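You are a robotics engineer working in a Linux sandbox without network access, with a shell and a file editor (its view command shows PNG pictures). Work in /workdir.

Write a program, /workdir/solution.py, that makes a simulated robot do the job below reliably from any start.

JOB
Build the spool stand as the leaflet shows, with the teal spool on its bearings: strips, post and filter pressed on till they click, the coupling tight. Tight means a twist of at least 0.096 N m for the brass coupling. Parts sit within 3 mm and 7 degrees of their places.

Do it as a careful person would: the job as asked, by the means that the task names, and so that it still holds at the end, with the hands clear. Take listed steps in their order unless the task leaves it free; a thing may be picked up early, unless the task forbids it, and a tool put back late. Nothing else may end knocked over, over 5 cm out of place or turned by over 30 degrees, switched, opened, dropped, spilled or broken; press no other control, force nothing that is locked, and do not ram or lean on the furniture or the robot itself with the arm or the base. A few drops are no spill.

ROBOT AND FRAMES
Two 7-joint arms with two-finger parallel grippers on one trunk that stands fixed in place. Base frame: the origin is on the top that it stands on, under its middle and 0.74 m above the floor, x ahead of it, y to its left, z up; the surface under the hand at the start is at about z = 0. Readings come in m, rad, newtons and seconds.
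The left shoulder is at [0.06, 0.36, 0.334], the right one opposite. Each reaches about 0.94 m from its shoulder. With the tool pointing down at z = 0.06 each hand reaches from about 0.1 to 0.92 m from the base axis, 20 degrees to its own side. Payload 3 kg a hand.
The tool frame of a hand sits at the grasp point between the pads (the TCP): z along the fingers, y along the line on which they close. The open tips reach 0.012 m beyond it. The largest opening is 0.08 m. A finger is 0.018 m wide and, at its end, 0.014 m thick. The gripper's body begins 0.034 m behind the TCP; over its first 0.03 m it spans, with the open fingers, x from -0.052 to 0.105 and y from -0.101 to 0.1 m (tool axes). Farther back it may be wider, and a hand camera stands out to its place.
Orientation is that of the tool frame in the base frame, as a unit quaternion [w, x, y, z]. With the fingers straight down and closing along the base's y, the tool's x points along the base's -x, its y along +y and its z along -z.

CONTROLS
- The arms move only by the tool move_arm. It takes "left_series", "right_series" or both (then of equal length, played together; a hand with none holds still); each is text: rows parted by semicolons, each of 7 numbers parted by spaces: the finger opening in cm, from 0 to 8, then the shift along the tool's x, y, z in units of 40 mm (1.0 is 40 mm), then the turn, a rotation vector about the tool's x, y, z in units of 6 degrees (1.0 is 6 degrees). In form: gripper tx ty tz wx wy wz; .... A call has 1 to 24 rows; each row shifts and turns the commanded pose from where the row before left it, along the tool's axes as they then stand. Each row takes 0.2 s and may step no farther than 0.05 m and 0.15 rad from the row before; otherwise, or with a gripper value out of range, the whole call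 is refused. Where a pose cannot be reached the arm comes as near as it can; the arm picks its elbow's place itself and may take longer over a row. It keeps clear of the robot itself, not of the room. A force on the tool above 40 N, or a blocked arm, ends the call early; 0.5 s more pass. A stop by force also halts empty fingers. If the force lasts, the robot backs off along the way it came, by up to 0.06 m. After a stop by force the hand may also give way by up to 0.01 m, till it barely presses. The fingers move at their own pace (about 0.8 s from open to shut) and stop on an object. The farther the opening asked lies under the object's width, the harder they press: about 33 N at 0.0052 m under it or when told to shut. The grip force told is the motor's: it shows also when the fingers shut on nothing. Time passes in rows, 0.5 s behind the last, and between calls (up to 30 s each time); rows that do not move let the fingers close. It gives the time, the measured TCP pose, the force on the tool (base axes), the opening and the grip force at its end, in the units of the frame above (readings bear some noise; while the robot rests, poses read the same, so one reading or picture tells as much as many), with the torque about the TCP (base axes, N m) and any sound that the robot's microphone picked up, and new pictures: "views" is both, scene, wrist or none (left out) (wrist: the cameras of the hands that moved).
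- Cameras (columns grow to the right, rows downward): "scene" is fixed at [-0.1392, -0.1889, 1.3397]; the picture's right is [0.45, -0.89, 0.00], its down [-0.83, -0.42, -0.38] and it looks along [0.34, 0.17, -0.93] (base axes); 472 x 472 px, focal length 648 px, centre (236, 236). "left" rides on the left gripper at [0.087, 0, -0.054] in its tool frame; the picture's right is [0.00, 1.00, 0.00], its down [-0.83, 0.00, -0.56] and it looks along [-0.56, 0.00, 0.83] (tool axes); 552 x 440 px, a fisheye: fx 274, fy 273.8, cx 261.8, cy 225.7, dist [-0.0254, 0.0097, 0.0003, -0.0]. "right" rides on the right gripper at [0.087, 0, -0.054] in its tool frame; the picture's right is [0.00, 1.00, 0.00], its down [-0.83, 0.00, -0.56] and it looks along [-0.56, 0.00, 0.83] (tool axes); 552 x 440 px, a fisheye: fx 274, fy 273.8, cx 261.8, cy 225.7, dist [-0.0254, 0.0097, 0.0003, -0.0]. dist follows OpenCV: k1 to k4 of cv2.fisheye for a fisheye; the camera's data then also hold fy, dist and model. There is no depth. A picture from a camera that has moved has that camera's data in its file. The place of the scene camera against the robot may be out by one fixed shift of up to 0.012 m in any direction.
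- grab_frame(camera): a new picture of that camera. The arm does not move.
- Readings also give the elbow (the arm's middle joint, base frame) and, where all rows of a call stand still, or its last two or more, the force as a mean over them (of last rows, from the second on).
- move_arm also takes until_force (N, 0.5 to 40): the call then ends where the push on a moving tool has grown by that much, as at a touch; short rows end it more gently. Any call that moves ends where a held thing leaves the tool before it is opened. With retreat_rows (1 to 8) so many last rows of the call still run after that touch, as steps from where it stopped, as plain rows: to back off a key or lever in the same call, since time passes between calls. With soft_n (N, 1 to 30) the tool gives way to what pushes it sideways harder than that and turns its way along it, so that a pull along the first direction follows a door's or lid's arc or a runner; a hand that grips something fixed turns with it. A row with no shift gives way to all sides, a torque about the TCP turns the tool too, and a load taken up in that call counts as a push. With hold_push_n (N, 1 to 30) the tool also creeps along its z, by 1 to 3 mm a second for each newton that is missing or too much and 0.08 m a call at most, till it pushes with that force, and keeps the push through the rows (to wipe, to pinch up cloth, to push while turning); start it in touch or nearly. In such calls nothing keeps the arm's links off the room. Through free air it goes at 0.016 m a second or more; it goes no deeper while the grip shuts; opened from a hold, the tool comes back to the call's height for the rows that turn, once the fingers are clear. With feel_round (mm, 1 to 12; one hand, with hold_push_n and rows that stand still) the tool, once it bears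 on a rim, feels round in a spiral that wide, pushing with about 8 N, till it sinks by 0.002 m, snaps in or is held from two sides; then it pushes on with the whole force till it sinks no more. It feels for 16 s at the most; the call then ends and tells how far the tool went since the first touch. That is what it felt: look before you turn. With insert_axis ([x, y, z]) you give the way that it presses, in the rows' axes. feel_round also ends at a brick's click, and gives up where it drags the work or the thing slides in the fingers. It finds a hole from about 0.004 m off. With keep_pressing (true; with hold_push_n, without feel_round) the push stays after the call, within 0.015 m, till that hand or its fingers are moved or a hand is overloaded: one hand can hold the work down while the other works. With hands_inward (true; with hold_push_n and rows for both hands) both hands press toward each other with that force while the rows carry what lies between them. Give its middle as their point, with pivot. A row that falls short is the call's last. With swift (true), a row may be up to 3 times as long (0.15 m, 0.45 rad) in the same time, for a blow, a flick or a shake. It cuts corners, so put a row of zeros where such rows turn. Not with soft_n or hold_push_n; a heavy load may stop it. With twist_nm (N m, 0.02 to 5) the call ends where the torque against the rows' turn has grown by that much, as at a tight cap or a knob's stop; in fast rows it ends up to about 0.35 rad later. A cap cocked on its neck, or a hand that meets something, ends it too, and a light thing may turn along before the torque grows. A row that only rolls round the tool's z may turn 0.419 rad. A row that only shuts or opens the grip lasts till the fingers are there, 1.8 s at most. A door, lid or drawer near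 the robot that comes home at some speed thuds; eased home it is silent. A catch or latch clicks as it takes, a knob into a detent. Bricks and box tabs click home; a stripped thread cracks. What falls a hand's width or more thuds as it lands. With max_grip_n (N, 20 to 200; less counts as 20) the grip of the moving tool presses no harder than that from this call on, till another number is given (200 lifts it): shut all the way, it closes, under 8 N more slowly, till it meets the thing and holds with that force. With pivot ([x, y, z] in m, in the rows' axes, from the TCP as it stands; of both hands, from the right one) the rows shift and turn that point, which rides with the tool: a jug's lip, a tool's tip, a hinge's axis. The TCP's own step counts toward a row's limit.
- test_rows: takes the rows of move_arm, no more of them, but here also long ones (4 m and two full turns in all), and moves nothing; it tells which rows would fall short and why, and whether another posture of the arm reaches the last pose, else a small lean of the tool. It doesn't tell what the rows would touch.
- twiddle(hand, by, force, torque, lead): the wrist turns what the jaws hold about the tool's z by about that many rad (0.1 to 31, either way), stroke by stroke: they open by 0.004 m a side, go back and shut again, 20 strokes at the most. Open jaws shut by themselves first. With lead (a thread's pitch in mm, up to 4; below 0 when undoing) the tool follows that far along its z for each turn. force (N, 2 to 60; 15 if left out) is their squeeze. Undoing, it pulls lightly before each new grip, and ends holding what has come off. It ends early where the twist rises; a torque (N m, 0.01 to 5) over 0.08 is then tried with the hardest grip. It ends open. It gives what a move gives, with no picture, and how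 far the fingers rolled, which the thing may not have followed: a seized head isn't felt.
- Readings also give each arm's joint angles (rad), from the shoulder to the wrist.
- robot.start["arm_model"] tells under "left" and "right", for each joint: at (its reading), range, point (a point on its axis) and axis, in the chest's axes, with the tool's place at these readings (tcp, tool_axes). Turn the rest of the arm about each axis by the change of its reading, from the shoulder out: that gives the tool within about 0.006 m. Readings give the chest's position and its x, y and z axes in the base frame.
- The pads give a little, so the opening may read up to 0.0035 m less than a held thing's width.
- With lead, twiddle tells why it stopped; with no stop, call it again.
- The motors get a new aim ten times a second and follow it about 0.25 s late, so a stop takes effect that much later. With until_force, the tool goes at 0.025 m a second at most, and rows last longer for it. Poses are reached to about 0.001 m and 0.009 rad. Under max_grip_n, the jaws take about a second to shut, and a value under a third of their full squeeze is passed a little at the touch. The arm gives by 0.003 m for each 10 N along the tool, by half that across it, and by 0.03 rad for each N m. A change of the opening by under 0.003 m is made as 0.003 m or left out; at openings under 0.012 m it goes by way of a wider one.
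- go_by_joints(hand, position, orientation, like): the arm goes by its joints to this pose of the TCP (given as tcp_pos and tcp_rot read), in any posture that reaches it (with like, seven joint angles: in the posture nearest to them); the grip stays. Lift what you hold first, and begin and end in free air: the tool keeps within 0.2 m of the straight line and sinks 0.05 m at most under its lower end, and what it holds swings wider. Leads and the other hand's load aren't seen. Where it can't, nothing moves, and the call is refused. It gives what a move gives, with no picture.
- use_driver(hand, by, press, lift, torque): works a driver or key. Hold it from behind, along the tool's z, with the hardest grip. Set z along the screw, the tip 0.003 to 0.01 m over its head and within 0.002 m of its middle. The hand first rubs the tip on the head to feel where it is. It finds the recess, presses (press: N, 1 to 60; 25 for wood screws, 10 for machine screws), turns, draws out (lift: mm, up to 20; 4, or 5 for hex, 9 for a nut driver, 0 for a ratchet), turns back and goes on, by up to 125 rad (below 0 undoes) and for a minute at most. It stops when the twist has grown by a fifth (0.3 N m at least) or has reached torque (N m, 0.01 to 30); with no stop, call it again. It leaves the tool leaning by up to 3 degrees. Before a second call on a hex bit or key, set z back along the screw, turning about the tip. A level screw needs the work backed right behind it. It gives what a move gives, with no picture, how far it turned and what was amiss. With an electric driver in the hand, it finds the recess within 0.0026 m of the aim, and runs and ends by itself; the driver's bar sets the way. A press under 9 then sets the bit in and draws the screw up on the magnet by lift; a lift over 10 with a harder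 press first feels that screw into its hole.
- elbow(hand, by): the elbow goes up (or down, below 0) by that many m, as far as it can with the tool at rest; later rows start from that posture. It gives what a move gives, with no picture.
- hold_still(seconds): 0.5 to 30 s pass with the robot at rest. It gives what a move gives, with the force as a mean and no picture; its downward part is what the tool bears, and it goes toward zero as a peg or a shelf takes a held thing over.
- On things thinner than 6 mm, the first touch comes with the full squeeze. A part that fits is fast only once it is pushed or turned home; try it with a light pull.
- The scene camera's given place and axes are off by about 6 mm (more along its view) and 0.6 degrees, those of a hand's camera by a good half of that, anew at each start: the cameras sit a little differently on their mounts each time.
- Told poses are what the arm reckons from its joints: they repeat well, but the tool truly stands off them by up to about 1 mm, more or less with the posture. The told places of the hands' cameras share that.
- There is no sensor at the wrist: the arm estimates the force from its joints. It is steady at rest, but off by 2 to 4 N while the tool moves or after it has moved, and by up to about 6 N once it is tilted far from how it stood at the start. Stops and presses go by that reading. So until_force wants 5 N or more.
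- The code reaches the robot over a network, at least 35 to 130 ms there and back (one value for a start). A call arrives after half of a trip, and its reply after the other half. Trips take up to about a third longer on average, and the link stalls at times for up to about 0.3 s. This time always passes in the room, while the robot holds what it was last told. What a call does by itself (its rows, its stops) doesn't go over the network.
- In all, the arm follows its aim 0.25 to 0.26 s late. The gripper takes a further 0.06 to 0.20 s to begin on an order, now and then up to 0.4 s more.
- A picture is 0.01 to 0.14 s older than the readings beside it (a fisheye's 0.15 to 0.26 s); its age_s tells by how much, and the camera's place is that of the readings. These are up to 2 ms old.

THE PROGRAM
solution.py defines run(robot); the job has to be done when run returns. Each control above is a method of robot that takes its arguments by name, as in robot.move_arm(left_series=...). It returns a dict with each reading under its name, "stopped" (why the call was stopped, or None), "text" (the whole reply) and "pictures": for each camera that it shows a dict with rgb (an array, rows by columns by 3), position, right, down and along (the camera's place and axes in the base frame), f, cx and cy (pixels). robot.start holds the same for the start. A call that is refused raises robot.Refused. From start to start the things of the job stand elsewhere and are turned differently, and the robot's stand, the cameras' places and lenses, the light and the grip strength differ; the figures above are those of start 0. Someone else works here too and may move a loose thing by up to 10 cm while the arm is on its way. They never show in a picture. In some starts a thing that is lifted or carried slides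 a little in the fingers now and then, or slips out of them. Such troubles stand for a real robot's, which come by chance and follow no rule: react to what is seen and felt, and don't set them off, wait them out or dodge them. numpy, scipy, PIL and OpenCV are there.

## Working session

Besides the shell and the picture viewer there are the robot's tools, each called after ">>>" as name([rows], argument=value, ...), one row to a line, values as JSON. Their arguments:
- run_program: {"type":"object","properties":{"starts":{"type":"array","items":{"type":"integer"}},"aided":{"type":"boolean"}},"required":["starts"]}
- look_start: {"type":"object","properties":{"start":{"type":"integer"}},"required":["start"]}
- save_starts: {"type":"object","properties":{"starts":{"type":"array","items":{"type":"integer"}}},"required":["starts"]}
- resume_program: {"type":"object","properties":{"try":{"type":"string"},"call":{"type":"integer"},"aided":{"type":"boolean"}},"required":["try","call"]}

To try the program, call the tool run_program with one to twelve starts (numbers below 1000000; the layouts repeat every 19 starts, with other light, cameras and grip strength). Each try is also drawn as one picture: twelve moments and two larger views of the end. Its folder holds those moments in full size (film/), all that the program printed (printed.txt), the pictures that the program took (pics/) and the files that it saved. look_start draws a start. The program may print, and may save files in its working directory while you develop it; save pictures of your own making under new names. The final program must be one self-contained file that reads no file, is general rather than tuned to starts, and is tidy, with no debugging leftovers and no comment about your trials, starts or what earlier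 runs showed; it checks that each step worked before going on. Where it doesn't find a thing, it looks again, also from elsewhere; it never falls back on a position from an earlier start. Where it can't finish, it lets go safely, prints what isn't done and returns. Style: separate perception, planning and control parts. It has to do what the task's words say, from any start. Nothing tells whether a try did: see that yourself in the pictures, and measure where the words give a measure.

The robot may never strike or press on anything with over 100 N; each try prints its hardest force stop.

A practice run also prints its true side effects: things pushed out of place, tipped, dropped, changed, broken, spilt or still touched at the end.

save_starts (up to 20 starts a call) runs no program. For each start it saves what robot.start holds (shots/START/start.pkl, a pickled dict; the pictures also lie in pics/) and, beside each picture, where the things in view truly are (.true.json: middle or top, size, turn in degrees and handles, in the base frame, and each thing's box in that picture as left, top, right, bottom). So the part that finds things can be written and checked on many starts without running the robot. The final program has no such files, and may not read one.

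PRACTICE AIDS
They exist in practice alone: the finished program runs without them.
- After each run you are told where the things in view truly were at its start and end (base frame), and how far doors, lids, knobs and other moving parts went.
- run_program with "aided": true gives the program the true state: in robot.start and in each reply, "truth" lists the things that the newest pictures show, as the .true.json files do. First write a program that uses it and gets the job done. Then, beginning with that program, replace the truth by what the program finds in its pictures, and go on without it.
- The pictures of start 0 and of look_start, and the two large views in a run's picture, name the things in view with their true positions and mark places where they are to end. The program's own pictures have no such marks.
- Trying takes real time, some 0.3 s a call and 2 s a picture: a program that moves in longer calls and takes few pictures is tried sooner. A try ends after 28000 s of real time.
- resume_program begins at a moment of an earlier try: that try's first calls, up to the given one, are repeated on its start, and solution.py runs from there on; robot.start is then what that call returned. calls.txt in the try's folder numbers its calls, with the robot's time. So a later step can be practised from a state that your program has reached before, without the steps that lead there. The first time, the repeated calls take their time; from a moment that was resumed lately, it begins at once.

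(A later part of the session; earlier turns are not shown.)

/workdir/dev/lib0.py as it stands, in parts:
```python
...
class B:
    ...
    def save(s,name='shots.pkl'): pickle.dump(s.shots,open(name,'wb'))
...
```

```bash
cd /workdir; cat dev/src/75_fitting.py
```

```text
# ======================================================================================
# Control: fitting the parts
# ======================================================================================

THREAD_PITCH = 1.25 * MM
THREAD_LENGTH = 4.6 * MM        # how far above its seat the coupling rests before it is turned
SEATING_TORQUE, TIGHTENING_TORQUE = 0.12, 0.16      # N m; the job asks for 0.096 at least
SET_AIMS = [(0, 0), (0, 0), (0.8, 0), (-0.8, 0), (0, 0.8), (0, -0.8)]              # where a part is tried, off its seat
PIN_AIMS = [(0, 0.2), (0, 0.8), (0.7, 0.3), (-0.7, 0.3), (0, -0.5), (0, 0.2)]       # where a bearing is tried, off its pin's axis
STRIP_AIMS = [0, 0, 1.5, -1.5]  # where a strip is tried, along its frame
PRESSED_WIDTH = 27.8 * MM       # a frame with its strip pressed home is thinner than this


class Job:
    """The fitting of one part by one hand, with the other watching or helping. Offsets from the seat are in mm."""

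    def __init__(self, crew, part, seat, fitting):
        self.crew, self.cell, self.part, self.seat, self.fitting = crew, crew.cell, part, seat, fitting
        self.arm, self.helper = crew.arms[fitting.side], crew.arms[OTHER[fitting.side]]
        self.cameras, self.grasp = [fitting.side], fitting.hold.pose
        self.clicks, self.first_try = crew.link.clicks, self.holds_part

    @property
    def holds_part(self):
        return self.part.carrier in SIDES

    @property
    def clicked(self):
        return self.crew.link.clicks > self.clicks

    def tool(self, x=0.0, y=0.0, z=0.0):
        """The tool's pose with the part at that offset."""
        return self.seat.at(np.array([x, y, z]) * MM) @ self.fitting.spin @ self.grasp

    def left_to_go(self):
        """How far the part still is from its seat, along the way in, in mm."""
        return (self.arm.pose - self.tool())[:3, 3] @ self.seat.carrier.pose()[:3, 2] / MM

    def bring(self):
        """Takes the hand to the start of its way to the seat, and the other hand to where it is to help or to watch."""
        crew, planned = self.crew, self.seat.at()
        if self.fitting.helping:
            self.helper.set_grip(self.fitting.pinch[1].opening)
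            route = plan_standby(crew.route(), self.fitting)
        else:
            route = plan_watch(self.cell, crew.route(), self.fitting, self.seat)
        if route or self.fitting.helping:
            crew.go(route)
            self.cameras = SIDES
        else:
            crew.travel(self.arm.side, self.fitting.line)
        self.sight(touched=True)
        if apart(planned, self.seat.at())[0] > 12 * MM:
            raise Trouble("the base has been moved")

    def sight(self, touched=False, carried=True):
        """Corrects the places of the base, of what is fast on it and, if it has been carried, of the held part; gives the views."""
        base = self.cell.base.doubt(*LYING if touched else RESTING)
        held = [self.part] * (self.holds_part and carried)
        views = self.crew.sight(self.cameras, [base, *self.cell.landmarks(), *held], self.arm.side)
        self.grasp = inverse(self.part.place.pose) if held else self.grasp
        return views

    def bring_helper(self):
        """Takes the other hand on to the start of its way to the frame that it is to pinch."""
        self.crew.go(first_of(plan_help(self.crew.route(), self.fitting) for _ in range(3)))
        self.helper.way_out = [self.helper.aim]

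    def pinch(self, frame_pose, views):
        """The other hand takes the frame at that pose gently; the views tell how the hands stand to each other."""
        _, pinch = self.fitting.pinch
        goal = self.helper.pose @ inverse(views[0].tools[self.helper.side].pose) @ frame_pose @ pinch.pose
        self.helper.way_out = [goal @ shift(z=-PINCH_RUN)]
        self.helper.reach(goal @ shift(z=-0.03))
        self.helper.reach(goal, step=0.004, until_force=8)
        self.helper.set_grip(0, 20)

    def set_on(self, clear, short):
        """Lowers the part from a height at which it is clear; it has to come that near to its seat before it meets anything."""
        if not self.holds_part:
            self.grip_again()
        for attempt in itertools.takewhile(lambda _: self.left_to_go() > short, itertools.count()):
            if attempt == len(SET_AIMS):
                raise Trouble(f"the {self.part.name} does not go into its place")
            self.arm.way_out = [self.tool(*self.seat.way[0] / MM)]
            self.arm.reach(self.tool(z=clear + 10), step=0.012)
            self.sight(touched=attempt > 0)
            self.arm.creep(self.tool(*SET_AIMS[attempt], clear), (0, 0, -0.008))
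            self.arm.line(self.tool(*SET_AIMS[attempt], -4), step=0.002, until_force=6)
        self.settle()

    def settle(self):
        """From now on the part counts as sitting on its seat, and the hand leaves it upwards."""
        self.cell.seat(self.part, self.seat, UPRIGHT if self.part.name == "strip" else self.fitting.spin)
        self.arm.way_out = [shift(z=0.055) @ self.arm.aim]

    def seek(self, part):
        """Looks how a part sits; gives the agreement (None if it is hidden) and its offset from its seat."""
        return seek_on_seat(self.cell, [view.steadied() for view in self.sight(touched=True)], part)

    def grip_again(self):
        """Takes hold of a part that is on its seat already, or part of the way there."""
        goal = self.tool(z=max(self.seek(self.part)[1][2] / MM, 0))
        self.arm.way_out = [shift(z=0.05) @ goal]
        self.arm.reach(shift(z=0.03) @ goal)
        self.arm.reach(goal, step=0.004, until_force=8)
        grip(self.arm, self.part, self.fitting.hold)
        del self.cell.fitted[self.seat.step]
        self.part.grasp = self.fitting.hold
        self.part.hand_to(self.arm.side, inverse(self.grasp), *GRIPPED)

    def check_click(self):
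        """On a second try, the part may have clicked home in the first."""
        if self.first_try and not self.clicked:
            raise Trouble(f"the {self.part.name} has not clicked")

    def release(self):
        self.arm.set_grip(self.fitting.hold.opening)
        self.arm.leave()

    def verify(self, distance=2.5, angle=5):
        """Looks whether the part sits within so many mm and degrees of its seat. On a second try, it has been felt there."""
        score, off = self.seek(self.part)
        if score is not None and score < 0.3 and self.first_try:
            raise Trouble(f"the {self.part.name} is not to be seen on its seat")
        if score is not None and score > 0.4 and (np.linalg.norm(off[:3]) > distance * MM or np.linalg.norm(off[3:5]) > angle * DEG):
            raise Trouble(f"the {self.part.name} does not sit right")


def fit_loosely(job):
    """A frame goes into its slot, and the spool onto its bearings, by its own weight."""
    job.set_on(15, 3)
    job.release()
    job.verify()


def fit_bearing(job):
    """Slides a bearing along its pin. If it is too low, it jams and pushes the base along; a frame gives way upwards."""
    if job.holds_part:
        find_pin(job)
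    else:
        job.grip_again()
    for lift in (0.6, 1.0, 0.3, 1.4):
        job.arm.line(job.tool(0, lift, -1), step=0.002)
        job.sight(touched=True, carried=False)
        if job.left_to_go() < 1.8:
            break
    job.settle()
    job.release()
    job.verify()


def find_pin(job):
    """Brings a bearing onto the end of its pin. Had it missed, it would have pushed the base along."""
    arm = job.arm
    arm.reach(job.tool(0, 30, 19), step=0.012)
    job.sight()
    for attempt, (x, y) in enumerate(PIN_AIMS):
        arm.way_out = [job.tool(0, 0, 22), job.tool(0, 50, 22)]
        arm.reach(job.tool(z=21), step=0.008)
        job.sight(touched=attempt > 0, carried=attempt > 0)
        outward, pin = job.seat.carrier.pose()[:3, 2], job.seat.at()[:3, 3]
        arm.creep(job.tool(x, y, 15.8), -0.005 * outward)
        arm.line(job.tool(x, y, 9), step=0.001)
        job.sight(touched=True, carried=False)
        if (pin - job.seat.at()[:3, 3]) @ outward < 2.7 * MM:
            return
    arm.way_out = [job.tool(0, 0, 22), job.tool(0, 50, 22)]
    raise Trouble("the bearing does not go onto its pin")


def fit_strip(job):
    """One hand holds the strip slanted before the pins, the other presses its far end on; then the first presses its own."""
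    upright = seat_of(job.cell, ("frame", job.seat.step[1]))
    if job.holds_part:
        press_far_end(job, upright)
    else:
        job.bring_helper()
        job.pinch(upright.at() @ shift(z=0.001), job.sight(touched=True))
    press_near_end(job, upright)


def press_far_end(job, upright):
    """Holds a strip before the pins while the other hand pinches its far end onto the frame, and lets go of it."""
    arm, helper, frame = job.arm, job.helper, job.seat.carrier
    arm.reach(job.tool(0, 20, 14), step=0.012)
    job.sight()
    arm.way_out = [job.tool(0, 0, 14), job.tool(0, 55, 14)]
    arm.reach(job.tool(z=12), step=0.012)
    job.bring_helper()
    for along in STRIP_AIMS:
        views = job.sight(touched=True)
        pressed = upright.at() @ righted(inverse(upright.pose) @ frame.place.pose)
        held = pressed @ shift(along * MM, 0, (RIB_TOP + 6.5) * MM) @ job.fitting.spin @ job.grasp
        arm.creep(held, -0.004 * pressed[:3, 2])
        job.pinch(pressed @ shift(z=0.004), views)
        job.cell.base.place.pose = swung(upright, strip_end(job.fitting.hold)) @ job.cell.base.pose()
        if helper.opening < PRESSED_WIDTH + 1 * MM:
            break
        helper.set_grip(PINCH_OPENING)
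        arm.advance(0.008 * pressed[:3, 2])
        helper.reach(*helper.way_out)
        job.part.doubt(*GRIPPED)
    else:
        raise Trouble("the strip does not go onto its pin")
    job.settle()
    arm.set_grip(0.013)
    arm.reach(shift(z=0.012) @ arm.aim, step=0.004)


def righted(leaning):
    """Where a frame that leans so against its seat will be once it is pressed upright."""
    tip = apply(leaning, (0, 0, PIN_TOP * MM))
    return shift(tip[0], tip[1] + 0.016 * (rotvec(leaning)[0] - 0.3 * DEG))


def swung(upright, end):
    """How the stand turns about the pin at this end of a frame while the other pin is drawn into the strip."""
    pin = apply(upright.at(), (end * PIN_X * MM, 0, PIN_TOP * MM))
    return shift(*pin) @ turn(z=end * 3.5 * DEG) @ shift(*-pin)


def press_near_end(job, upright):
    """While the other hand pinches one end of a strip, levels its other end with the frame and presses that on."""
    arm, helper = job.arm, job.helper

    def over(height, out):
        return upright.at() @ over_strip(job.fitting.hold, height, out)

    for _ in range(3):
        job.sight()
        arm.reach(over(27, 15))
        arm.line(over(12, 15), step=0.002, until_force=6)
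        arm.reach(over(22, 15), step=0.005)
        arm.set_grip(PINCH_OPENING)
        arm.reach(over(22, 17))
        arm.reach(over(-3, 17), step=0.004, until_force=8)
        arm.set_grip(0)
        if arm.opening < PRESSED_WIDTH:
            break
        arm.set_grip(PINCH_OPENING)
        arm.reach(over(27, 17), step=0.005)
        arm.set_grip(0.013)
    else:
        raise Trouble("the strip does not go onto its second pin")
    helper.set_grip(0)
    if helper.opening > PRESSED_WIDTH:
        raise Trouble("the strip is off its first pin")
    job.check_click()
    for hand in (helper, arm):
        hand.set_grip(0.036)
    arm.way_out = [over(45, 17)]
    for hand in (helper, arm):
        hand.leave()


def fit_by_pressing(job):
    """The post goes into its socket, and the filter onto the coupling, with a click."""
    job.set_on(12, 4.5)
    for force in (30, 38):
        if not job.clicked:
            job.arm.line(job.tool(z=-14), step=0.002, until_force=force)
    job.check_click()
    job.release()
    job.verify(2.5 if job.clicked else 1.2)


def fit_coupling(job):
    """Screws the coupling onto the post's stud, flat by flat, while the other hand keeps the stand from turning."""
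    arm, helper, (frame, _) = job.arm, job.helper, job.fitting.pinch
    job.bring_helper()
    job.pinch(frame.pose() @ shift(z=-1.5 * MM), job.sight())
    job.set_on(11, 6.5)
    arm.set_grip(job.fitting.hold.opening)
    job.grasp = job.fitting.hold.pose
    for stroke in range(36):
        arm.reach(job.tool(z=max(THREAD_LENGTH - stroke * STROKE / (2 * np.pi) * THREAD_PITCH, 0) / MM))
        if arm.twiddle(STROKE, SEATING_TORQUE, THREAD_PITCH):
            break
    else:
        raise Trouble("the coupling does not come tight")
    arm.twiddle(0.3, TIGHTENING_TORQUE, THREAD_PITCH)
    arm.way_out = [shift(z=0.045) @ arm.aim]
    arm.leave()
    helper.set_grip(0.036)
    helper.leave()
    job.verify(1.8)


FITTERS = {"frame": fit_loosely, "bearing": fit_bearing, "strip": fit_strip, "post": fit_by_pressing,
           "coupling": fit_coupling, "filter": fit_by_pressing, "spool": fit_loosely}
```

```bash
cd /workdir; cat dev/src/80_task.py dev/src/68_survey.py dev/src/65_crew.py
```

```text
# ======================================================================================
# Control: the job as a whole
# ======================================================================================

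PATIENCE = 10           # how many troubles one step may have


def do_step(crew, step):
    cell = crew.cell
    seat = seat_of(cell, step)
    if cell.carried() and (cell.carried().name != seat.name or step in cell.fitted):
        put_back(crew, cell.carried())
    if step in cell.fitted:
        part = cell.fitted[step]
        fitting = min(all_fittings(cell, crew.kinematics, seat), key=lambda way: way.cost - 5 * (way.hold is part.grasp), default=None)
        if not fitting:
            raise Trouble(f"there is no way to the {seat.name}")
        crew.arms[fitting.side].set_grip(fitting.hold.opening)
    else:
        part, fitting = fetch(crew, seat)
    job = Job(crew, part, seat, fitting)
    job.bring()
    FITTERS[seat.name](job)
    cell.done.add(step)


def back_off(crew):
    """Forgets what has slipped out of a hand, opens the hands that carry nothing, and gets both out of close quarters."""
    for arm in crew.arms.values():
        part = crew.cell.held_by(arm.side)
        if part and arm.opening < part.grasp.width / 2:
            crew.cell.lose(part, arm.pose[:3, 3])
        if arm.grip == 0 and not crew.cell.held_by(arm.side):
            arm.set_grip(arm.opening + 8 * MM)
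    for arm in crew.arms.values():
        arm.leave()


def recover(crew):
    """Gets clear and looks how things stand. A part with which a step keeps failing is put back, to be taken afresh."""
    back_off(crew)
    review(crew)
    if crew.troubles % 3 == 0:
        empty_hands(crew)


def withdraw(crew):
    """Takes both hands well up and away from the work."""
    def route_for(sides):
        route = crew.route()
        for side in sides:
            route = route and route.retired(side, lambda posture: crew.kinematics[side].tool(posture)[2, 3] > 0.35)
        return route

    crew.go(first_of(map(route_for, itertools.permutations(SIDES))))


def persist(crew, task, recovery=recover):
    """Does a task; after a trouble, or a fit or plan that has broken down, recovers and starts it anew."""
    for troubles in range(PATIENCE):
        crew.note_troubles(troubles)
        try:
            if troubles:
                recovery(crew)
            return task(crew)
        except (Trouble, ValueError, LookupError) as trouble:
            print(f"{type(trouble).__name__}: {trouble}.")
    raise Trouble("there have been too many troubles")


def do_next_step(crew):
    cell = crew.cell
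    if cell.workplace is None or np.dot(apart(cell.workplace, cell.base.pose()), (1, 0.1)) > 0.025:
        place_base(crew)
    if crew.troubles < 2:
        free_small_parts(crew)
    do_step(crew, cell.next_step())


def run(robot):
    crew = Crew(robot)
    try:
        persist(crew, take_stock, start_over)
        while crew.cell.next_step():
            persist(crew, do_next_step)
        print("The stand is built.")
    except Trouble as trouble:
        print(f"Giving up: {trouble}. Not done:", ", ".join(step[0] for step in STEPS if step not in crew.cell.done))
    for task in (back_off, empty_hands, withdraw):
        with contextlib.suppress(Trouble):
            persist(crew, task, back_off)
# ======================================================================================
# Control: looking round
# ======================================================================================

def survey(crew):
    """Pictures of the whole table from above, two with each hand; after a trouble, from other places."""
    def overhead(side, y):
        x, z, tilt = (0.4, 0.32, 30 * DEG) + crew.rng.uniform(-1, 1, 3) * (0.04, 0.025, 6 * DEG) * min(crew.troubles, 1)
        crew.arms[side].reach(shift(x, y, z) @ DOWN @ turn(y=tilt), step=0.04)
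        return crew.look(side)[0]

    left, right = max(0.33, crew.arms["left"].pose[1, 3]), crew.arms["right"].pose[1, 3]
    views = [overhead("right", right - 0.03), overhead("left", max(left - 0.22, right + 0.27)), overhead("left", left)]
    return views + [overhead("right", min(right + 0.18, left - 0.3))]


def look_from_round(crew, side, target, distances, rounds):
    """Views of the target by one hand, one for each round's slants, from directions that differ."""
    views = []
    for slants in rounds:
        def penalty(tool):
            return 8 * tool[2, 3] + sum(3 * max(0, 1.6 - apart(tool, view.tools[side].pose)[1]) for view in views)

        if crew.go_and_look(side, target, distances, slants, penalty):
            views += crew.look(side)
    return views


def calibrate(crew, views):
    """Finds how each camera sits on its hand, by looking at the base from several sides; gives all views."""
    cell = crew.cell
    for side in SIDES:
        views = views + look_from_round(crew, side, cell.base.middle(), (0.15, 0.2, 0.27), ((5, 20), (35, 45), (25, 40)))
    fit(views, [cell.base], cell.parts, (20, 14, 8, 4))
    if agreement(fit(views, cell.lying("base", "frame", "strip"), cell.parts), cell.base) < 0.7:
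        raise Trouble("the pictures of the base do not agree")
    for lens in crew.lenses.values():
        lens.prior, lens.spread = lens.pose, lens.spread * 1e-4
    return views


def take_stock(crew):
    """Finds the room's walls and the parts of the kit."""
    first = crew.look(*SIDES)
    views = survey(crew)
    furnish(crew.cell, views, first)
    for name in ("frame", "strip"):
        find_loose(crew.cell, KINDS[name], views)
    views = calibrate(crew, views)
    refit_spool(crew.cell, views)
    for name in ("post", "bearing", "filter", "coupling"):
        find_loose(crew.cell, KINDS[name], views)
    if crew.cell.missing():
        review(crew)


def start_over(crew):
    for side in SIDES:
        crew.go(crew.route().to(side, crew.homes[side]))
    crew.forget()


def look_at(crew, place):
    """Views of a place on the table from several sides, by an empty hand if one gets there."""
    cell = crew.cell
    distances = (0.33, 0.38) if KINDS["spool"] in cell.missing() else (0.18, 0.23, 0.28, 0.34)
    rounds = [(5, 20, 35)] + ([(45, 35)] * 3 if KINDS["bearing"] in cell.missing() else [(25, 40)] * 2)     # a bearing may be on its rim
    for side in sorted(SIDES, key=lambda side: (bool(cell.held_by(side)), -place[1] * crew.kinematics[side].shoulder[1])):
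        views = look_from_round(crew, side, place, distances, rounds)
        if views:
            break
    return views


def review(crew):
    """Looks again at the base and wherever something went amiss, and goes on over the table while a part is missing."""
    cell, seen = crew.cell, []
    cell.hints.insert(0, cell.base.middle())
    rows = np.arange(cell.left_edge - 0.14, cell.open_air[0, 1] - 0.25, -0.22)
    grid = sorted((np.array([x, y, 0]) for x in (0.4, 0.17, 0.62) for y in rows), key=lambda spot: -np.linalg.norm(spot - cell.hints[-1]))
    while cell.hints or grid and cell.missing():
        place = (cell.hints or grid).pop()
        if all(np.linalg.norm((place - other)[:2]) > 0.07 for other in seen):
            seen.append(place)
            revise(cell, look_at(crew, place), place)


# ======================================================================================
# Control: both arms in the cell
# ======================================================================================

# Spreads of a part between the pads: just gripped, measured, and after it has slid.
GRIPPED = (2, 0.4, 2, 1.5, 4, 1.5)
HELD = (0.5, 0.2, 0.5, 1, 1.5, 1)
SLIPPED = (6, 1, 6, 2, 15, 6)


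class Crew:
    """Both arms and their cameras, with what is known of the cell."""

    def __init__(self, robot):
        self.link = Link(robot)
        self.arms = {side: Arm(self.link, side) for side in SIDES}
        self.kinematics = {side: arm.kinematics for side, arm in self.arms.items()}
        self.homes = {side: arm.joints for side, arm in self.arms.items()}
        self.rng = np.random.default_rng(0)
        self.waiting_postures = {side: waiting_postures(self.kinematics[side], self.rng) for side in SIDES}
        self.troubles = 0       # how often the task at hand has failed
        self.forget()

    def forget(self):
        self.lenses = {side: Guess(LENS, (5, 0.6)) for side in SIDES}
        self.cell = Cell({side: arm.pose for side, arm in self.arms.items()})

    def note_troubles(self, troubles):
        """The more often a task has failed, the more readily it is tried in other ways."""
        self.troubles = troubles
        for side, kinematics in self.kinematics.items():
            kinematics.whim, kinematics.taste = 0.7 * troubles, self.rng.normal(size=7)
            kinematics.shunned = kinematics.shunned + [self.arms[side].pose] if troubles > 1 else []

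    def tools(self, trusted=None):
        """Where the hands are told to be; a fit leaves the trusted one there and takes all else from it."""
        return {side: Guess(arm.pose, (0, 0) if side == trusted else (1.2, 0.15) if trusted else (0.4, 0.08))
                for side, arm in self.arms.items()}

    def look(self, *sides, trusted=None):
        """New views from these hands, taken once the arms have come to rest."""
        self.link.call("hold_still", seconds=0.5)
        tools, openings = self.tools(trusted), {side: arm.opening for side, arm in self.arms.items()}
        return [View(self.link.call("grab_frame", camera=side)["pictures"][side], side, self.lenses[side], tools, openings)
                for side in sides]

    def clearance(self, side, opening=None):
        """The clearance of an arm as if the other were not there. A hand with a load keeps low over the open table."""
        cell, opening, part = self.cell, opening or self.arms[side].opening, self.cell.held_by(side)
        if not part:
            return Clearance(self.kinematics[side], opening, cell.obstacles())
        air = cell.open_air + np.array([[-0.02], [0.02]]) * self.troubles
        return Clearance(self.kinematics[side], opening, cell.obstacles(), part.shape.boxes.moved(part.place.pose), air)

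    def route(self):
        """An empty route that starts where the arms are."""
        joints = {side: arm.joints for side, arm in self.arms.items()}
        return Route({side: self.clearance(side) for side in SIDES}, joints, self.waiting_postures, self.rng)

    def go(self, route):
        if not route:
            raise Trouble("the arms find no free way")
        for side, postures, straight in route.moves:
            if straight:
                self.arms[side].reach(self.kinematics[side].tool(postures[-1]), step=0.03)
            else:
                self.arms[side].swing(postures)

    def travel(self, side, line):
        """Brings an arm to the start of a line."""
        self.go(self.route().to(side, line.first, then=line.postures))

    def go_and_look(self, side, target, distances, slants, penalty):
        """Takes a camera to where it has the target in sight; tells whether there is such a place."""
        postures = plan_looks(self.clearance(side), viewpoints(target, distances, slants), penalty, self.arms[side].joints)
        route = first_of(self.route().to(side, posture) for posture in itertools.islice(postures, 0, 15, 3))
        if route:
            self.go(route)
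        return bool(route)

    def sight(self, sides, parts, trusted):
        """Takes pictures and corrects the places of the parts by them; those that lie or are held have to be there."""
        views = self.look(*sides, trusted=trusted)
        loose = {part: SLIPPED if part.carrier else np.maximum(NUDGED, part.spread) for part in parts if not isinstance(part.carrier, Part)}
        edges = track(views, parts, self.cell.parts, loose)
        for part in loose:
            part.doubt(*HELD if part.carrier else part.spread)
            if agreement(edges, part) < (0.3 * in_sight(edges, part) if part.carrier else 0.4):
                raise Trouble(f"the {part.name} is not where it should be")
        return views
```

```bash
cd /workdir; cat dev/src/30_cell.py
```

```text
# ======================================================================================
# Perception: what is known of the room and the things in it
# ======================================================================================

TABLE = Boxes.spans((-400, 1200, -1500, 1500, -100, 0))
CAMERA_POLE = Boxes.spans((-60, 48, -48, 48, 0, 70), (-150, 55, -45, 45, 70, 130), (-250, 20, -120, 45, 130, 1300))
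AIR = np.array([(0.03, -1, 0), (1, 1, 0.58)])           # two corners of the space in which the hands move

# What stays behind when a part is taken, in the part's axes: the spool's chock, and a piece of the bearings' holder.
STANDS = {"spool": Boxes.spans((-54, 54, -84, -61, -38, 38)),
          "bearing": Boxes.spans((-22, 22, -22, 22, -14.5, -10.5), (-6.5, 6.5, -6.5, 6.5, -14.5, 2))}

# How far seated parts may be off their places, and the point about which a frame leans in its slot.
PLAY = {"frame": (0.2, 0.25, 0.2, 0.25, 1.5, 0.3), "bearing": (0.1, 0.1, 1.5, 1, 1, 0), "post": (0.2, 0.3),
        "coupling": (0.2, 0.2, 0.6, 0.3, 0.3, 8)}
FRAME_FOOT = np.array([0, -30, PLATE / 2]) * MM


class Part(Body):
    """A body of the kit; while a hand holds it, with its grasp, and with the pick and the pose that it was taken from."""

    def __init__(self, kind, pose, leans=False):
        self.kind, self.name, self.grasp, self.origin = kind, kind.name, None, None
        self.spread = LEANING if leans else LYING       # of its place while it lies about
        super().__init__(kind.shape, pose, self.spread)

    def hand_to(self, carrier, pose, *spread):
        self.carrier, self.place = carrier, Guess(pose, spread)

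    def boxes(self):
        return self.shape.boxes.moved(self.pose())


class Cell:
    """The fixed obstacles and the parts."""

    def __init__(self, hands):
        """Till the survey has told more, only the air between and above the hands counts as free."""
        self.left_edge = max(hands["left"][1, 3] + 0.125, 0.49)
        self.far_edge = max(hand[0, 3] for hand in hands.values()) + 0.07
        self.fixtures = Boxes.spans((100, 1200, -1500, 1500, 0, 190))
        self.stands = {}        # the chock and the holder, by the parts that were found on them
        self.open_air = AIR     # the space low over the open table, in which parts are carried
        self.parts = []
        self.fitted = {}        # the part of each step that is on its seat
        self.done = set()       # the steps whose part is also fast, as far as it has to be
        self.hints = []         # places near which lost parts may be
        self.vain_nudges = 0    # how often in a row a part has been nudged in vain
        self.workplace = None   # the pose of the base that was last found good for the work

    @property
    def base(self):
        return self.of_kind("base")[0]

    def with_parts(self, parts):
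        """A cell like this one with only those parts in it."""
        twin = copy.copy(self)
        twin.parts, twin.fitted = parts, {step: part for step, part in self.fitted.items() if part in parts}
        return twin

    def movables(self):
        """The parts that may be moved out of the way."""
        return [part for part in self.lying() if part not in self.stands]

    def enter(self, kind, pose, leans=False):
        part = Part(kind, pose, leans)
        self.parts.append(part)
        if kind.name == "spool" or kind.name == "bearing" and abs(pose[2, 3] - kind.rests[0][2, 3]) < 1.6 * MM and not leans:
            self.stands[part] = STANDS[kind.name].moved(pose)
        return part

    def seat(self, part, seat, spin=UPRIGHT):
        pivot = FRAME_FOOT * (part.name == "frame")
        part.carrier, part.place = seat.carrier, Guess(seat.pose @ spin, PLAY.get(part.name, (0, 0)), pivot)
        self.fitted[seat.step] = part

    def lose(self, part, near):
        """Forgets a part that is not where it was thought to be, and all that sat on it."""
        for other in [other for other in self.parts if other.carrier is part]:
            self.lose(other, near)
        self.parts.remove(part)
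        if not part.origin:
            self.stands.pop(part, None)
        self.fitted = {step: other for step, other in self.fitted.items() if other is not part}
        self.done &= set(self.fitted)
        self.hints.append(np.array([near[0], near[1], 0]))

    def next_step(self):
        return next((step for step in STEPS if step not in self.done), None)

    def missing(self):
        return [kind for kind in KINDS.values() if len(self.of_kind(kind.name)) < kind.count]

    def of_kind(self, name):
        return [part for part in self.parts if part.name == name]

    def held_by(self, side):
        return next((part for part in self.parts if part.carrier == side), None)

    def carried(self):
        return self.held_by("left") or self.held_by("right")

    def lying(self, *names):
        """The parts on the table: all but the base, or those with these names."""
        return [part for part in self.parts if part.carrier is None and (part.name in names if names else part.name != "base")]

    def standing(self):
        return [part for part in self.parts if part.carrier not in SIDES]

    def landmarks(self):
        """The parts that are fast on the base and tell its place well."""
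        return [part for step, part in self.fitted.items() if step in self.done and part.name in ("frame", "bearing", "post")]

    def rails(self):
        """The frames in the base with what sits on them."""
        return [part for part in self.fitted.values() if part.name in ("frame", "bearing", "strip")]

    def room(self):
        walls = Boxes.spans((-400, 1200, self.left_edge / MM + 5, 2000, 0, 1500), (self.far_edge / MM + 5, 2000, -1500, 1500, 0, 1500))
        return sum(self.stands.values(), CAMERA_POLE + walls + self.fixtures)

    def obstacles(self, without=(), table=TABLE):
        return sum((part.boxes() for part in self.standing() if part not in without), table + self.room())

    def may_lie(self, body):
        """Whether a body could lie where it is: on the table or the base, and clear of the fixtures and the other parts."""
        middle, bottom = body.middle(), apply(body.pose(), body.shape.corners)[:, 2].min()
        others = [part for part in self.standing() if part.name != "base" or middle[2] < BASE_TOP * MM]
        boxes = sum((part.boxes() for part in others), self.fixtures.grown(-6 * MM) + CAMERA_POLE)
        afloat = bottom > 12.5 * MM and self.base.boxes().distances(middle[None] * (1, 1, 0)).min() > 0
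        within = -0.1 < middle[0] < self.far_edge and middle[1] < self.left_edge and bottom > -4 * MM
        nearest = min(1.3 * body.shape.radius, 0.02)
        double = any(np.linalg.norm(middle - other.middle()) < nearest for other in self.standing() if other.shape is body.shape)
        return within and not afloat and not double and boxes.distances(middle[None]).min() > 3 * MM

    def may_have_gone(self, part):
        """Whether a part is loose, or sits on the stand without being fast or held by another."""
        steps = {one: step for step, one in self.fitted.items()}
        if part not in steps or steps[part] not in self.done:
            return part.name != "base"
        follower = {"frame": ("bearing", *steps[part][1:], 1), "bearing": ("strip", *steps[part][1:2])}.get(part.name)
        return bool(follower) and follower not in self.fitted


def furnish(cell, views, far_views):
    """Enters the walls, the leaflet, the base and the spool into the cell."""
    left_edge, far_edge = find_table_edges(views + far_views)
    base_score, base = first_of(find(KINDS["base"], views)) or (0, None)
    spool_score, spool = find_spool(views, KINDS["spool"].rests[0])
    if None in (left_edge, far_edge) or base_score < 0.6 or spool_score < 0.5:
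        raise Trouble("the table's edges, the base or the spool are not in sight")
    score, leaflet = find_leaflet(views, far_edge, base.middle()[1])
    if score < 0.4:
        raise Trouble("the leaflet is not in sight")
    # To the right of the spool lie the things of another job, with a leaflet of their own.
    corner = apply(leaflet.pose(), (0.21, 0, 0))
    other_leaflet = Boxes.spans((0, 900, 0, 297, -200, 2)).moved(shift(*corner) @ turn(z=-np.pi / 2) @ turn(x=LEAFLET_SLOPE))
    other_things = Boxes.spans((250, 600, -1200, spool.middle()[1] / MM - 75, 0, 45))
    cell.left_edge, cell.far_edge = left_edge, far_edge
    cell.fixtures = LEAFLET.boxes.moved(leaflet.pose()) + other_leaflet + other_things
    cell.open_air = np.array([(0.16, spool.middle()[1] + 0.06, 0), (leaflet.pose()[0, 3] - 0.02, left_edge - 0.08, 0.3)])
    cell.enter(KINDS["base"], base.pose())
    cell.enter(KINDS["spool"], label_first(views, spool))


def label_first(views, spool):
    """The spool's pose with its axis towards its label."""
    return spool.pose() @ turn(y=np.pi * (label_side(views, spool) < 0))


def refit_spool(cell, views):
    """Corrects the places of the spool and its chock, once the cameras are calibrated."""
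    spool = cell.lying("spool")[0]
    fit([view.steadied(0.7, 0.1) for view in views], [spool], cell.parts, (10, 7, 4, 2.5, 2))
    cell.stands[spool] = STANDS["spool"].moved(spool.pose())


def find_loose(cell, kind, views):
    """Enters the missing parts of this kind that the views show lying in their usual way."""
    for score, body in find(kind, views, cell.standing()):
        if score > 0.3 and kind in cell.missing() and cell.may_lie(body):
            cell.enter(kind, body.pose())


def strays(cell, kind, views):
    """What may be parts of this kind that lie in whatever way, on the table or on the base, as (score, body)."""
    if kind.name == "spool":
        return [find_spool(views, rest) for rest in kind.rests]
    rests = kind.rests + [shift(z=BASE_TOP * MM) @ kind.resting(attitude) for attitude in kind.attitudes]
    found = [(score, body) for score, body in find(kind, views, cell.standing(), rests) if cell.may_lie(body)]
    if not found or found[0][0] < 0.88:
        found += find(kind, views, cell.standing(), [kind.resting(turn(x=k * np.pi / 6)) for k in range(12)], leaning=True)
    return found


def find_strays(cell, kind, views, place):
    """Enters the missing parts that lie near the place; those farther off are noted for a closer look."""
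    for score, body in sorted(strays(cell, kind, views), key=lambda one: -one[0]):
        if score > (0.5 if kind.name == "spool" else 0.2) and kind in cell.missing() and cell.may_lie(body):
            if np.linalg.norm((body.middle() - place)[:2]) > 0.08:
                return cell.hints.append(body.middle() * (1, 1, 0))
            pose = label_first(views, body) if kind.name == "spool" else body.pose()
            cell.enter(kind, pose, leans=body.place.spread[3] > DEG or score < 0.45)


def seek_on_seat(cell, views, part):
    """Seeks a part on its seat and on the way there; gives the agreement (None if it is hidden) and how it stands off the seat."""
    seated, found = part.place, []
    for height in np.array([0, 4, 8, 12]) * MM:
        part.place = Guess(shift(z=height) @ seated.prior, (2, 3))
        edges = fit(views, [part], cell.parts)
        part.place.prior = seated.prior
        found += [(agreement(edges, part) - 10 * height, part.place.offset())] * in_sight(edges, part)
        if not found or found[-1][0] > 0.7:
            break
    part.place = seated
    return max(found, key=lambda one: one[0], default=(None, np.zeros(6)))


def find_on_seat(cell, seat, views):
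    """Enters a part that is missing, or was taken to lie just there, if the views show it on its seat; tells whether they do."""
    kind = KINDS[seat.name]
    mistaken = [part for part in cell.lying(kind.name) if np.linalg.norm(part.middle() - apply(seat.at(), kind.shape.middle)) < 0.012]
    if not mistaken and kind not in cell.missing():
        return False
    trial = cell.with_parts([part for part in cell.parts if part not in mistaken] + [Part(kind, UPRIGHT)])
    trial.seat(trial.parts[-1], seat)
    if (seek_on_seat(trial, views, trial.parts[-1])[0] or 0) > 0.6:
        cell.parts, cell.fitted = trial.parts, trial.fitted
    return seat.step in cell.fitted


def follow_base(cell, views):
    """Corrects the base's place; tells whether the views bear it out."""
    base, group, known = cell.base, [cell.base, *cell.landmarks()], cell.base.pose()

    def match(pose):
        base.hand_to(None, pose, *LYING)
        return agreement(track(views, group, cell.parts, {base: NUDGED}), base, 100), base.pose()

    matches = [match(known)]
    if matches[0][0] < 0.65:
        matches += [match(body.pose()) for _, body in find(KINDS["base"], views)[:2]]
    score, pose = max(matches, key=lambda one: one[0])
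    base.hand_to(None, pose if score > 0.5 else known, *LYING)
    return score > 0.55


def has_gone(cell, part, views):
    if part.carrier:
        score, _ = seek_on_seat(cell, views, part)
        return score is not None and score < 0.2
    edges = fit(views, [part.doubt(*part.spread)], cell.parts, (5, 3, 2))
    return in_sight(edges, part, 24) and agreement(edges, part) < (0.7 if part.spread is LEANING else 0.45)


def revise(cell, views, place):
    """Brings the cell up to date by views of a place: where the base is, which parts are gone, and which turn up."""
    def near(part, distance):
        return part in cell.parts and np.linalg.norm((part.middle() - place)[:2]) < distance

    views = [view.steadied(0.7, 0.1) for view in views]
    stand_seen = near(cell.base, 0.1) and follow_base(cell, views)
    for part in cell.standing():
        if near(part, 0.13) and (stand_seen or not part.carrier) and cell.may_have_gone(part) and has_gone(cell, part, views):
            cell.lose(part, part.middle())
    for step in STEPS if stand_seen else ():
        if step not in cell.fitted and not find_on_seat(cell, seat_of(cell, step), views):
            break
    for kind in cell.missing():
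        find_strays(cell, kind, views, place)
```

```bash
cd /workdir; cat dev/src/70_skills.py; cat dev/timeline.py
```

```text
# ======================================================================================
# Control: picking up, handing over and moving things on the table
# ======================================================================================

def grip(arm, part, grasp):
    """Shuts the fingers on the part and checks its width."""
    arm.set_grip(0)
    if not grasp.width - 5 * MM < arm.opening < max(grasp.width + 2 * MM, grasp.opening - 6 * MM):
        raise Trouble(f"the {arm.side} hand shut to {arm.opening / MM:.1f} mm on the {part.name}")


def come_down(crew, part, pick):
    """Brings the open fingers round the part, led by the hand's camera; gives the arm."""
    arm, grasp = crew.arms[pick.side], pick.grasp
    part.hand_to(None, part.pose() @ pick.symmetry, *part.spread)
    crew.cell.hints = [part.middle()]
    arm.set_grip(grasp.opening)
    crew.travel(pick.side, pick.line)
    for height in (PICK_HEIGHT, 0.025):
        arm.way_out = [shift(z=PICK_HEIGHT) @ part.pose() @ grasp.pose]
        arm.reach(shift(z=height) @ part.pose() @ grasp.pose)
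        views = crew.sight([pick.side], [part], pick.side)
        if part.name in ("strip", "post", "coupling", "filter") and height == PICK_HEIGHT and turn_round(views, part, crew.cell.parts):
            raise Trouble(f"the {part.name} lies the other way round")
        goal = part.pose() @ grasp.pose
        if pick.line.clearance.of_hand(np.array([shift(z=0.025) @ goal, goal])).min() < -2.5 * MM:
            raise Trouble(f"the {part.name} has come too near to something else")
    arm.reach(shift(z=0.025) @ goal, goal, step=0.005, until_force=10)
    return arm


def pick_up(crew, part, pick):
    arm = come_down(crew, part, pick)
    grip(arm, part, pick.grasp)
    part.grasp, part.origin, part.spread = pick.grasp.settled, (pick, part.pose()), LYING
    part.hand_to(pick.side, inverse(part.grasp.pose), *GRIPPED)
    arm.leave()
    crew.sight([pick.side], [part], pick.side)


def lay(crew, part, poses):
    """Lays a part that is held as it was picked up on the table, at the first of the poses that the hand gets to."""
    cell, arm = crew.cell, crew.arms[part.carrier]
    lines = ((pose, line) for pose in poses for line in plan_put_downs(cell, crew.kinematics, arm.side, part, part.grasp, pose, arm.joints))
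    for pose, line in itertools.islice(lines, 8):
        route = crew.route().to(arm.side, line.first, then=line.postures)
        if route:
            break
    else:
        raise Trouble(f"there is no way to put the {part.name} down")
    goal = pose @ part.grasp.pose
    crew.go(route)
    arm.way_out = [shift(z=PICK_HEIGHT) @ goal]
    arm.reach(shift(z=0.02) @ goal)
    arm.line(goal, step=0.004, until_force=6)
    arm.set_grip(part.grasp.opening)
    part.hand_to(None, pose, *LYING)
    cell.hints = [part.middle()]
    arm.leave()
    crew.sight([arm.side], [part], arm.side)


def slide(crew, part, pick, goal):
    """Moves a part over the table: gripped, or else under the pressure of the finger tips."""
    arm, grasp = come_down(crew, part, pick), pick.grasp
    if grasp.width:
        grip(arm, part, grasp)
    pressure = shift(z=0 if grasp.width else -2.5 * MM)
    goal = shift(z=part.pose()[2, 3] - goal[2, 3]) @ goal @ pick.symmetry
    arm.line(pressure @ arm.aim, pressure @ goal @ grasp.pose, step=0.006)
    part.hand_to(None, inverse(pressure) @ arm.aim @ inverse(grasp.pose), *LYING)
    arm.set_grip(grasp.opening)
    arm.way_out = [shift(z=PICK_HEIGHT) @ arm.aim]
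    arm.leave()
    crew.sight([pick.side], [part], pick.side)


def pull(crew, side, line, touch, way):
    """Pulls what is between or under the finger tips along the way, or till they slip off it."""
    arm, crew.cell.hints = crew.arms[side], [touch.pose[:3, 3]]
    arm.set_grip(touch.opening)
    crew.travel(side, line)
    arm.way_out = [arm.aim]
    arm.reach(way_onto(touch.pose)[1])
    if touch.grips:
        arm.reach(touch.pose, step=0.003, until_force=8)
        arm.set_grip(0, 20)
        arm.advance(way, step=0.004)
        arm.set_grip(touch.opening)
    else:
        arm.line(shift(z=-0.01) @ touch.pose, step=0.003, until_force=6)
        level, strokes = arm.pose[2, 3], round(np.linalg.norm(way) / 0.01)
        for stroke in [0 * way] + [way / strokes] * strokes:
            poses = [shift(*share * stroke) @ arm.aim for share in (0.25, 0.5, 0.75, 1)]
            arm.play(poses, hold_push_n=7, insert_axis=(-touch.pose[2, :3]).tolist())
            if arm.pose[2, 3] < level - 6 * MM:
                break
    arm.way_out = way_onto(arm.aim)[1::-1]
    arm.leave()


def rake_out(crew, rake, pick, line, pose, way):
    """Picks up the rake and pushes it from that pose along the way."""
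    pick_up(crew, rake, pick)
    arm, tool = crew.arms[pick.side], pose @ inverse(rake.place.pose)
    crew.travel(pick.side, line)
    crew.cell.hints = [pose[:3, 3]]
    for goal in (shift(z=0.03) @ tool, tool):
        arm.way_out = [arm.aim, *arm.way_out]
        arm.reach(goal, step=0.004, until_force=10)
    arm.advance(way, step=0.005, until_force=10)
    arm.way_out = [shift(z=PICK_HEIGHT) @ arm.aim]
    arm.leave()


def nudge(crew, part):
    """Brings a part that cannot be picked up to a freer place, and looks how it has come to lie there."""
    cell, kinematics, start = crew.cell, crew.kinematics, part.middle()
    task = cell, kinematics, part, ways_out(cell, kinematics, part)
    means = [(pull, lambda: plan_pull(*task, rough_grips(part), FOOT_MARGIN)), (rake_out, lambda: plan_raking(*task)),
             (pull, lambda: plan_pull(*task, presses(part), ARM_MARGIN))]
    first = cell.vain_nudges % len(means)
    cell.vain_nudges += 1
    for act, planner in means[first:] + means[:first]:
        plan = planner()
        if plan:
            break
    else:
        raise Trouble(f"no hand can get at the {part.name}")
    act(crew, *plan)
    part.hand_to(None, shift(*plan[-1]) @ part.pose(), *LEANING)
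    empty_hands(crew)
    cell.hints = [start]
    cell.lose(part, part.middle())
    review(crew)
    if any(np.linalg.norm(other.middle() - start) < 8 * MM for other in cell.lying(part.name)):
        raise Trouble(f"the {part.name} has not come along")
    cell.vain_nudges = 0


def move_aside(crew, part, shifting):
    """Brings a part elsewhere as planned; without a plan, nudges it."""
    if not shifting:
        return nudge(crew, part)
    _, pick, poses = shifting
    if pick.grasp in HANDLING[part.name].slides:
        return slide(crew, part, pick, poses[0])
    pick_up(crew, part, pick)
    lay(crew, part, [pose @ pick.symmetry for pose in poses])


def hand_over(crew, part, grasp):
    """Passes a part to the other hand, which takes it with that grasp."""
    giver, taker = crew.arms[part.carrier], crew.arms[OTHER[part.carrier]]
    taker.set_grip(grasp.opening)
    crew.go(first_of(plan_handover(crew.cell, crew.route(), part, grasp) for _ in range(3)))
    taker.way_out = [taker.aim]
    for distance in (HANDOVER_RUN, 0.028):
        taker.reach(part.pose(crew.tools()) @ grasp.pose @ shift(z=-distance))
        views = crew.sight(SIDES, [part.doubt(*GRIPPED)], taker.side)
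        if not room_between(part.grasp, grasp, inverse(part.place.pose), slack=1.5 * MM):
            raise Trouble(f"the {part.name} has slid too far for the other hand")
    goal = part.pose(views[0].tools) @ grasp.pose
    taker.reach(goal @ shift(z=-0.028), goal, step=0.005, until_force=10)
    grip(taker, part, grasp)
    opening, part.grasp = part.grasp.opening + 4 * MM, grasp
    part.hand_to(taker.side, inverse(grasp.pose), *GRIPPED)
    giver.way_out, taker.way_out = [giver.aim @ shift(z=-HANDOVER_RUN)], []
    giver.set_grip(opening)
    giver.leave()
    crew.sight(SIDES, [part], taker.side)


def put_back(crew, part):
    """Lays a part where it was taken from, or else on a free place near by."""
    cell, (pick, origin) = crew.cell, part.origin
    if part.carrier != pick.side:
        hand_over(crew, part, pick.grasp.settled)
    vacant = all(part.shape.boxes.moved(origin).gaps(other.boxes()).min() > 2 * MM for other in cell.standing())
    elsewhere = free_places(cell, part, pose_of(origin[:3, :3]), middle=origin[:2, 3])
    lay(crew, part, itertools.chain([origin] * vacant, itertools.islice(elsewhere, 200)))


def empty_hands(crew):
    if crew.cell.carried():
        put_back(crew, crew.cell.carried())


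def place_base(crew):
    """If both arms cannot work well at the base where it lies, slides it to where they can."""
    cell = crew.cell
    plan = plan_drag(cell, crew.kinematics)
    if plan and cell.carried():
        empty_hands(crew)
        plan = plan_drag(cell, crew.kinematics)
    if plan:
        pick, goal, in_the_way = plan
        for part in in_the_way:
            shifting = plan_shifting(cell, crew.kinematics, part, lambda pose: 0, swept(BASE, cell.base.pose(), goal))
            if not shifting:
                raise Trouble(f"the {part.name} is in the base's way")
            move_aside(crew, part, shifting)
        slide(crew, cell.base, pick, goal)
        if apart(cell.base.pose(), goal)[0] > 12 * MM:
            raise Trouble("the base has not come to its place")
    cell.workplace = cell.base.pose()


def free_small_parts(crew):
    """Moves those of the last parts that the hands could hardly get at once the stand has grown beside them."""
    cell, kinematics = crew.cell, crew.kinematics
    for model, seat in stages(cell, cell.base.pose()):
        for _ in range(3 * (seat.name in ("post", "coupling", "filter"))):
            def cost_at(pose):
                return 0 if any(itertools.islice(all_picks(model, kinematics, part, pose), 2, None)) else np.inf

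            part = next(iter(cell.lying(seat.name)), None)
            if not part or not cost_at(part.pose()):
                break
            empty_hands(crew)
            move_aside(crew, part, plan_shifting(cell, kinematics, part, cost_at))


def make_room(crew, seat):
    """No hand gets to the seat: moves aside what lies in the way, or else has the base placed anew."""
    for part, shifting in plan_clearings(crew.cell, crew.kinematics, seat):
        if shifting or part.middle()[2] > BASE_TOP * MM or crew.troubles:
            return move_aside(crew, part, shifting)
    crew.cell.workplace = None
    raise Trouble(f"there is no way to the {seat.name}'s place")


def take(crew, seat):
    """Picks up a part for the seat; if none lies well for that, brings one to a better place."""
    cell, kinematics, parts = crew.cell, crew.kinematics, crew.cell.lying(seat.name)
    if not parts:
        raise Trouble(f"no {seat.name} is to be found")
    fittings = all_fittings(cell, kinematics, seat)
    if not fittings:
        return make_room(crew, seat)
    plans = [(cost, pick, part) for part in parts for cost, pick, _ in plan_transfers(cell, kinematics, part, fittings)]
    cost, pick, part = min(plans, key=lambda plan: plan[0], default=(np.inf, None, None))
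    for other in parts if cost > AWKWARD else ():
        def cost_at(pose):
            return min([plan[0] for plan in plan_transfers(cell, kinematics, other, fittings, pose)], default=np.inf)

        shifting = plan_shifting(cell, kinematics, other, cost_at)
        if shifting and shifting[0] + 1 < cost:
            return move_aside(crew, other, shifting)
    if pick and not (part.spread is LEANING and crew.troubles % 3 == 2):
        return pick_up(crew, part, pick)
    part = part or parts[crew.troubles % len(parts)]
    if part in cell.stands:
        raise Trouble(f"no hand can get at the {seat.name}")
    nudge(crew, part)


def fetch(crew, seat):
    """Gets a part for the seat into a hand that can fit it; gives the part and the fitting."""
    cell, handling = crew.cell, HANDLING[seat.name]
    for _ in range(10):
        part = cell.carried()
        if not part:
            take(crew, seat)
            if cell.next_step() != seat.step or seat.step in cell.fitted or seat.carrier not in cell.parts:
                raise Trouble("the stand has changed")
            continue
        tool = inverse(part.place.pose)
        if part.grasp in handling.holds and np.all(np.less(apart(tool, part.grasp.pose), (5 * MM, 15 * DEG))):
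            for fitting in plan_fittings(cell, crew.kinematics, seat, part.carrier, [part.grasp], part):
                return part, fitting
        rooms = {hold: room_between(part.grasp, hold, tool) for hold in handling.holds if part.grasp in handling.picks}
        fittings = plan_fittings(cell, crew.kinematics, seat, OTHER[part.carrier], [hold for hold in rooms if rooms[hold]])
        if fittings:
            hand_over(crew, part, min(fittings, key=lambda way: way.cost + tightness(rooms[way.hold])).hold)
        else:
            put_back(crew, part)
    raise Trouble(f"no hand gets a good hold on the {seat.name}")


import sys, json, glob, os, re
import numpy as np
run=sys.argv[1]
calls=[l.split() for l in open(f'{run}/calls.txt')]
pics=sorted((p for p in glob.glob(f'{run}/pics/*.json') if not os.path.basename(p).startswith('000_')), key=lambda p:int(os.path.basename(p).split('_')[0]))
k=0; seq=''; last=0
lo,hi=(int(sys.argv[2]),int(sys.argv[3])) if len(sys.argv)>2 else (0,10**9)
for c in calls:
    n,t,name=int(c[0]),float(c[1]),c[3]
    if name=='grab_frame':
        d=json.load(open(pics[k])); b=os.path.basename(pics[k])[:-5]; k+=1
        if lo<=n<=hi: print(n,int(t),seq,b,[int(v*1000) for v in d['position']])
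        seq=''
    elif name!='hold_still':
        seq+={'move_arm':'m','go_by_joints':'J','twiddle':'T'}.get(name,'?')+(f'({t-last:.0f})' if t-last>4.5 else '')
    last=t
print(k,len(pics))
```

```bash
cd /workdir; python3 dev/timeline.py runs/094_start139 990 1160; ls runs/094_start139 runs/094_start139/film
```

```text
990 1379  1051_right [419, 168, 157]
1003 1398 mmJJJJJmJJJ 1064_left [655, -110, 340]
1004 1398  1065_right [347, -51, 209]
1007 1401 m 1068_left [655, -110, 340]
1008 1401  1069_right [346, -51, 186]
1020 1415 mmmmmmmmmm 1082_left [655, -110, 340]
1021 1415  1083_right [347, -51, 221]
1030 1427 mJJJJmm 1092_right [339, -274, 289]
1033 1429 m 1095_right [340, -273, 248]
1039 1436 mmmm 1101_right [339, -274, 287]
1049 1450 JJJJmJJm 1111_left [483, 262, 257]
1050 1450  1112_right [274, 9, 311]
1053 1457 m(6) 1115_left [483, 262, 257]
1054 1458  1116_right [275, 12, 280]
1065 1475 m(7)mmmmmmmm 1128_left [483, 262, 257]
1066 1475  1129_right [276, 11, 310]
1072 1487 J(7)JJm 1135_right [361, -248, 252]
1076 1492 Jm 1139_right [333, -351, 245]
1081 1500 JJm 1144_right [501, -262, 220]
1087 1507 JJJm 1150_right [518, -6, 235]
1093 1515 JJJm 1156_right [326, -184, 219]
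1099 1522 mJJm 1162_right [151, 68, 265]
1111 1543 mJJJJJmJJm 1174_left [267, 9, 311]
1112 1544  1175_right [480, -270, 257]
1114 1545  1177_left [267, 9, 311]
1115 1545  1178_right [480, -270, 257]
1125 1558 mmmmJJJm 1189_right [518, -11, 234]
1130 1565 JJm 1194_right [326, -190, 220]
1137 1574 mJJJm 1201_right [150, 63, 266]
1145 1586 mJJmJJ 1209_left [563, 196, 256]
1146 1586  1210_right [272, 14, 311]
1148 1592  1212_left [563, 196, 256]
1149 1593  1213_right [272, 14, 311]
433 433
runs/094_start139:
calls.txt
film
film.png
pics
printed.txt
solution.py

runs/094_start139/film:
00_0s.png
01_92s.png
02_148s.png
03_288s.png
04_547s.png
05_828s.png
06_1023s.png
07_1402s.png
08_1913s.png
09_2479s.png
10_2748s.png
11_3096s.png
```

```bash
cd /workdir; cat > dev/sheet2.py <<'EOF'
import sys
from PIL import Image, ImageDraw
out,run=sys.argv[1:3]; names=sys.argv[3:]
cols=3
ims=[Image.open(f'{run}/pics/{n}.png').convert('RGB') for n in names]
w,h=ims[0].size
S=Image.new('RGB',(w*cols,h*((len(ims)+cols-1)//cols)))
for i,(im,n) in enumerate(zip(ims,names)):
    ImageDraw.Draw(im).text((4,4),n,fill=(255,255,0))
    S.paste(im,((i%cols)*w,(i//cols)*h))
S.save(out)
EOF
python3 dev/sheet2.py /tmp/a.png runs/094_start139 1092_right 1095_right 1101_right 1111_left 1112_right 1116_right 1115_left 1128_left 1129_right; sed -n 1049,1068p runs/094_start139/calls.txt
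```

```text
1049 1450.2 s grab_frame
1050 1450.3 s grab_frame
1051 1456.7 s move_arm
1052 1457.8 s hold_still
1053 1457.9 s grab_frame
1054 1458.0 s grab_frame
1055 1464.6 s move_arm
1056 1465.4 s move_arm
1057 1466.2 s move_arm
1058 1467.0 s move_arm
1059 1467.8 s move_arm
1060 1470.5 s move_arm
1061 1471.9 s move_arm
1062 1473.3 s move_arm
1063 1474.3 s move_arm
1064 1475.5 s hold_still
1065 1475.6 s grab_frame
1066 1475.7 s grab_frame
1067 1482.5 s go_by_joints
1068 1484.2 s go_by_joints
```

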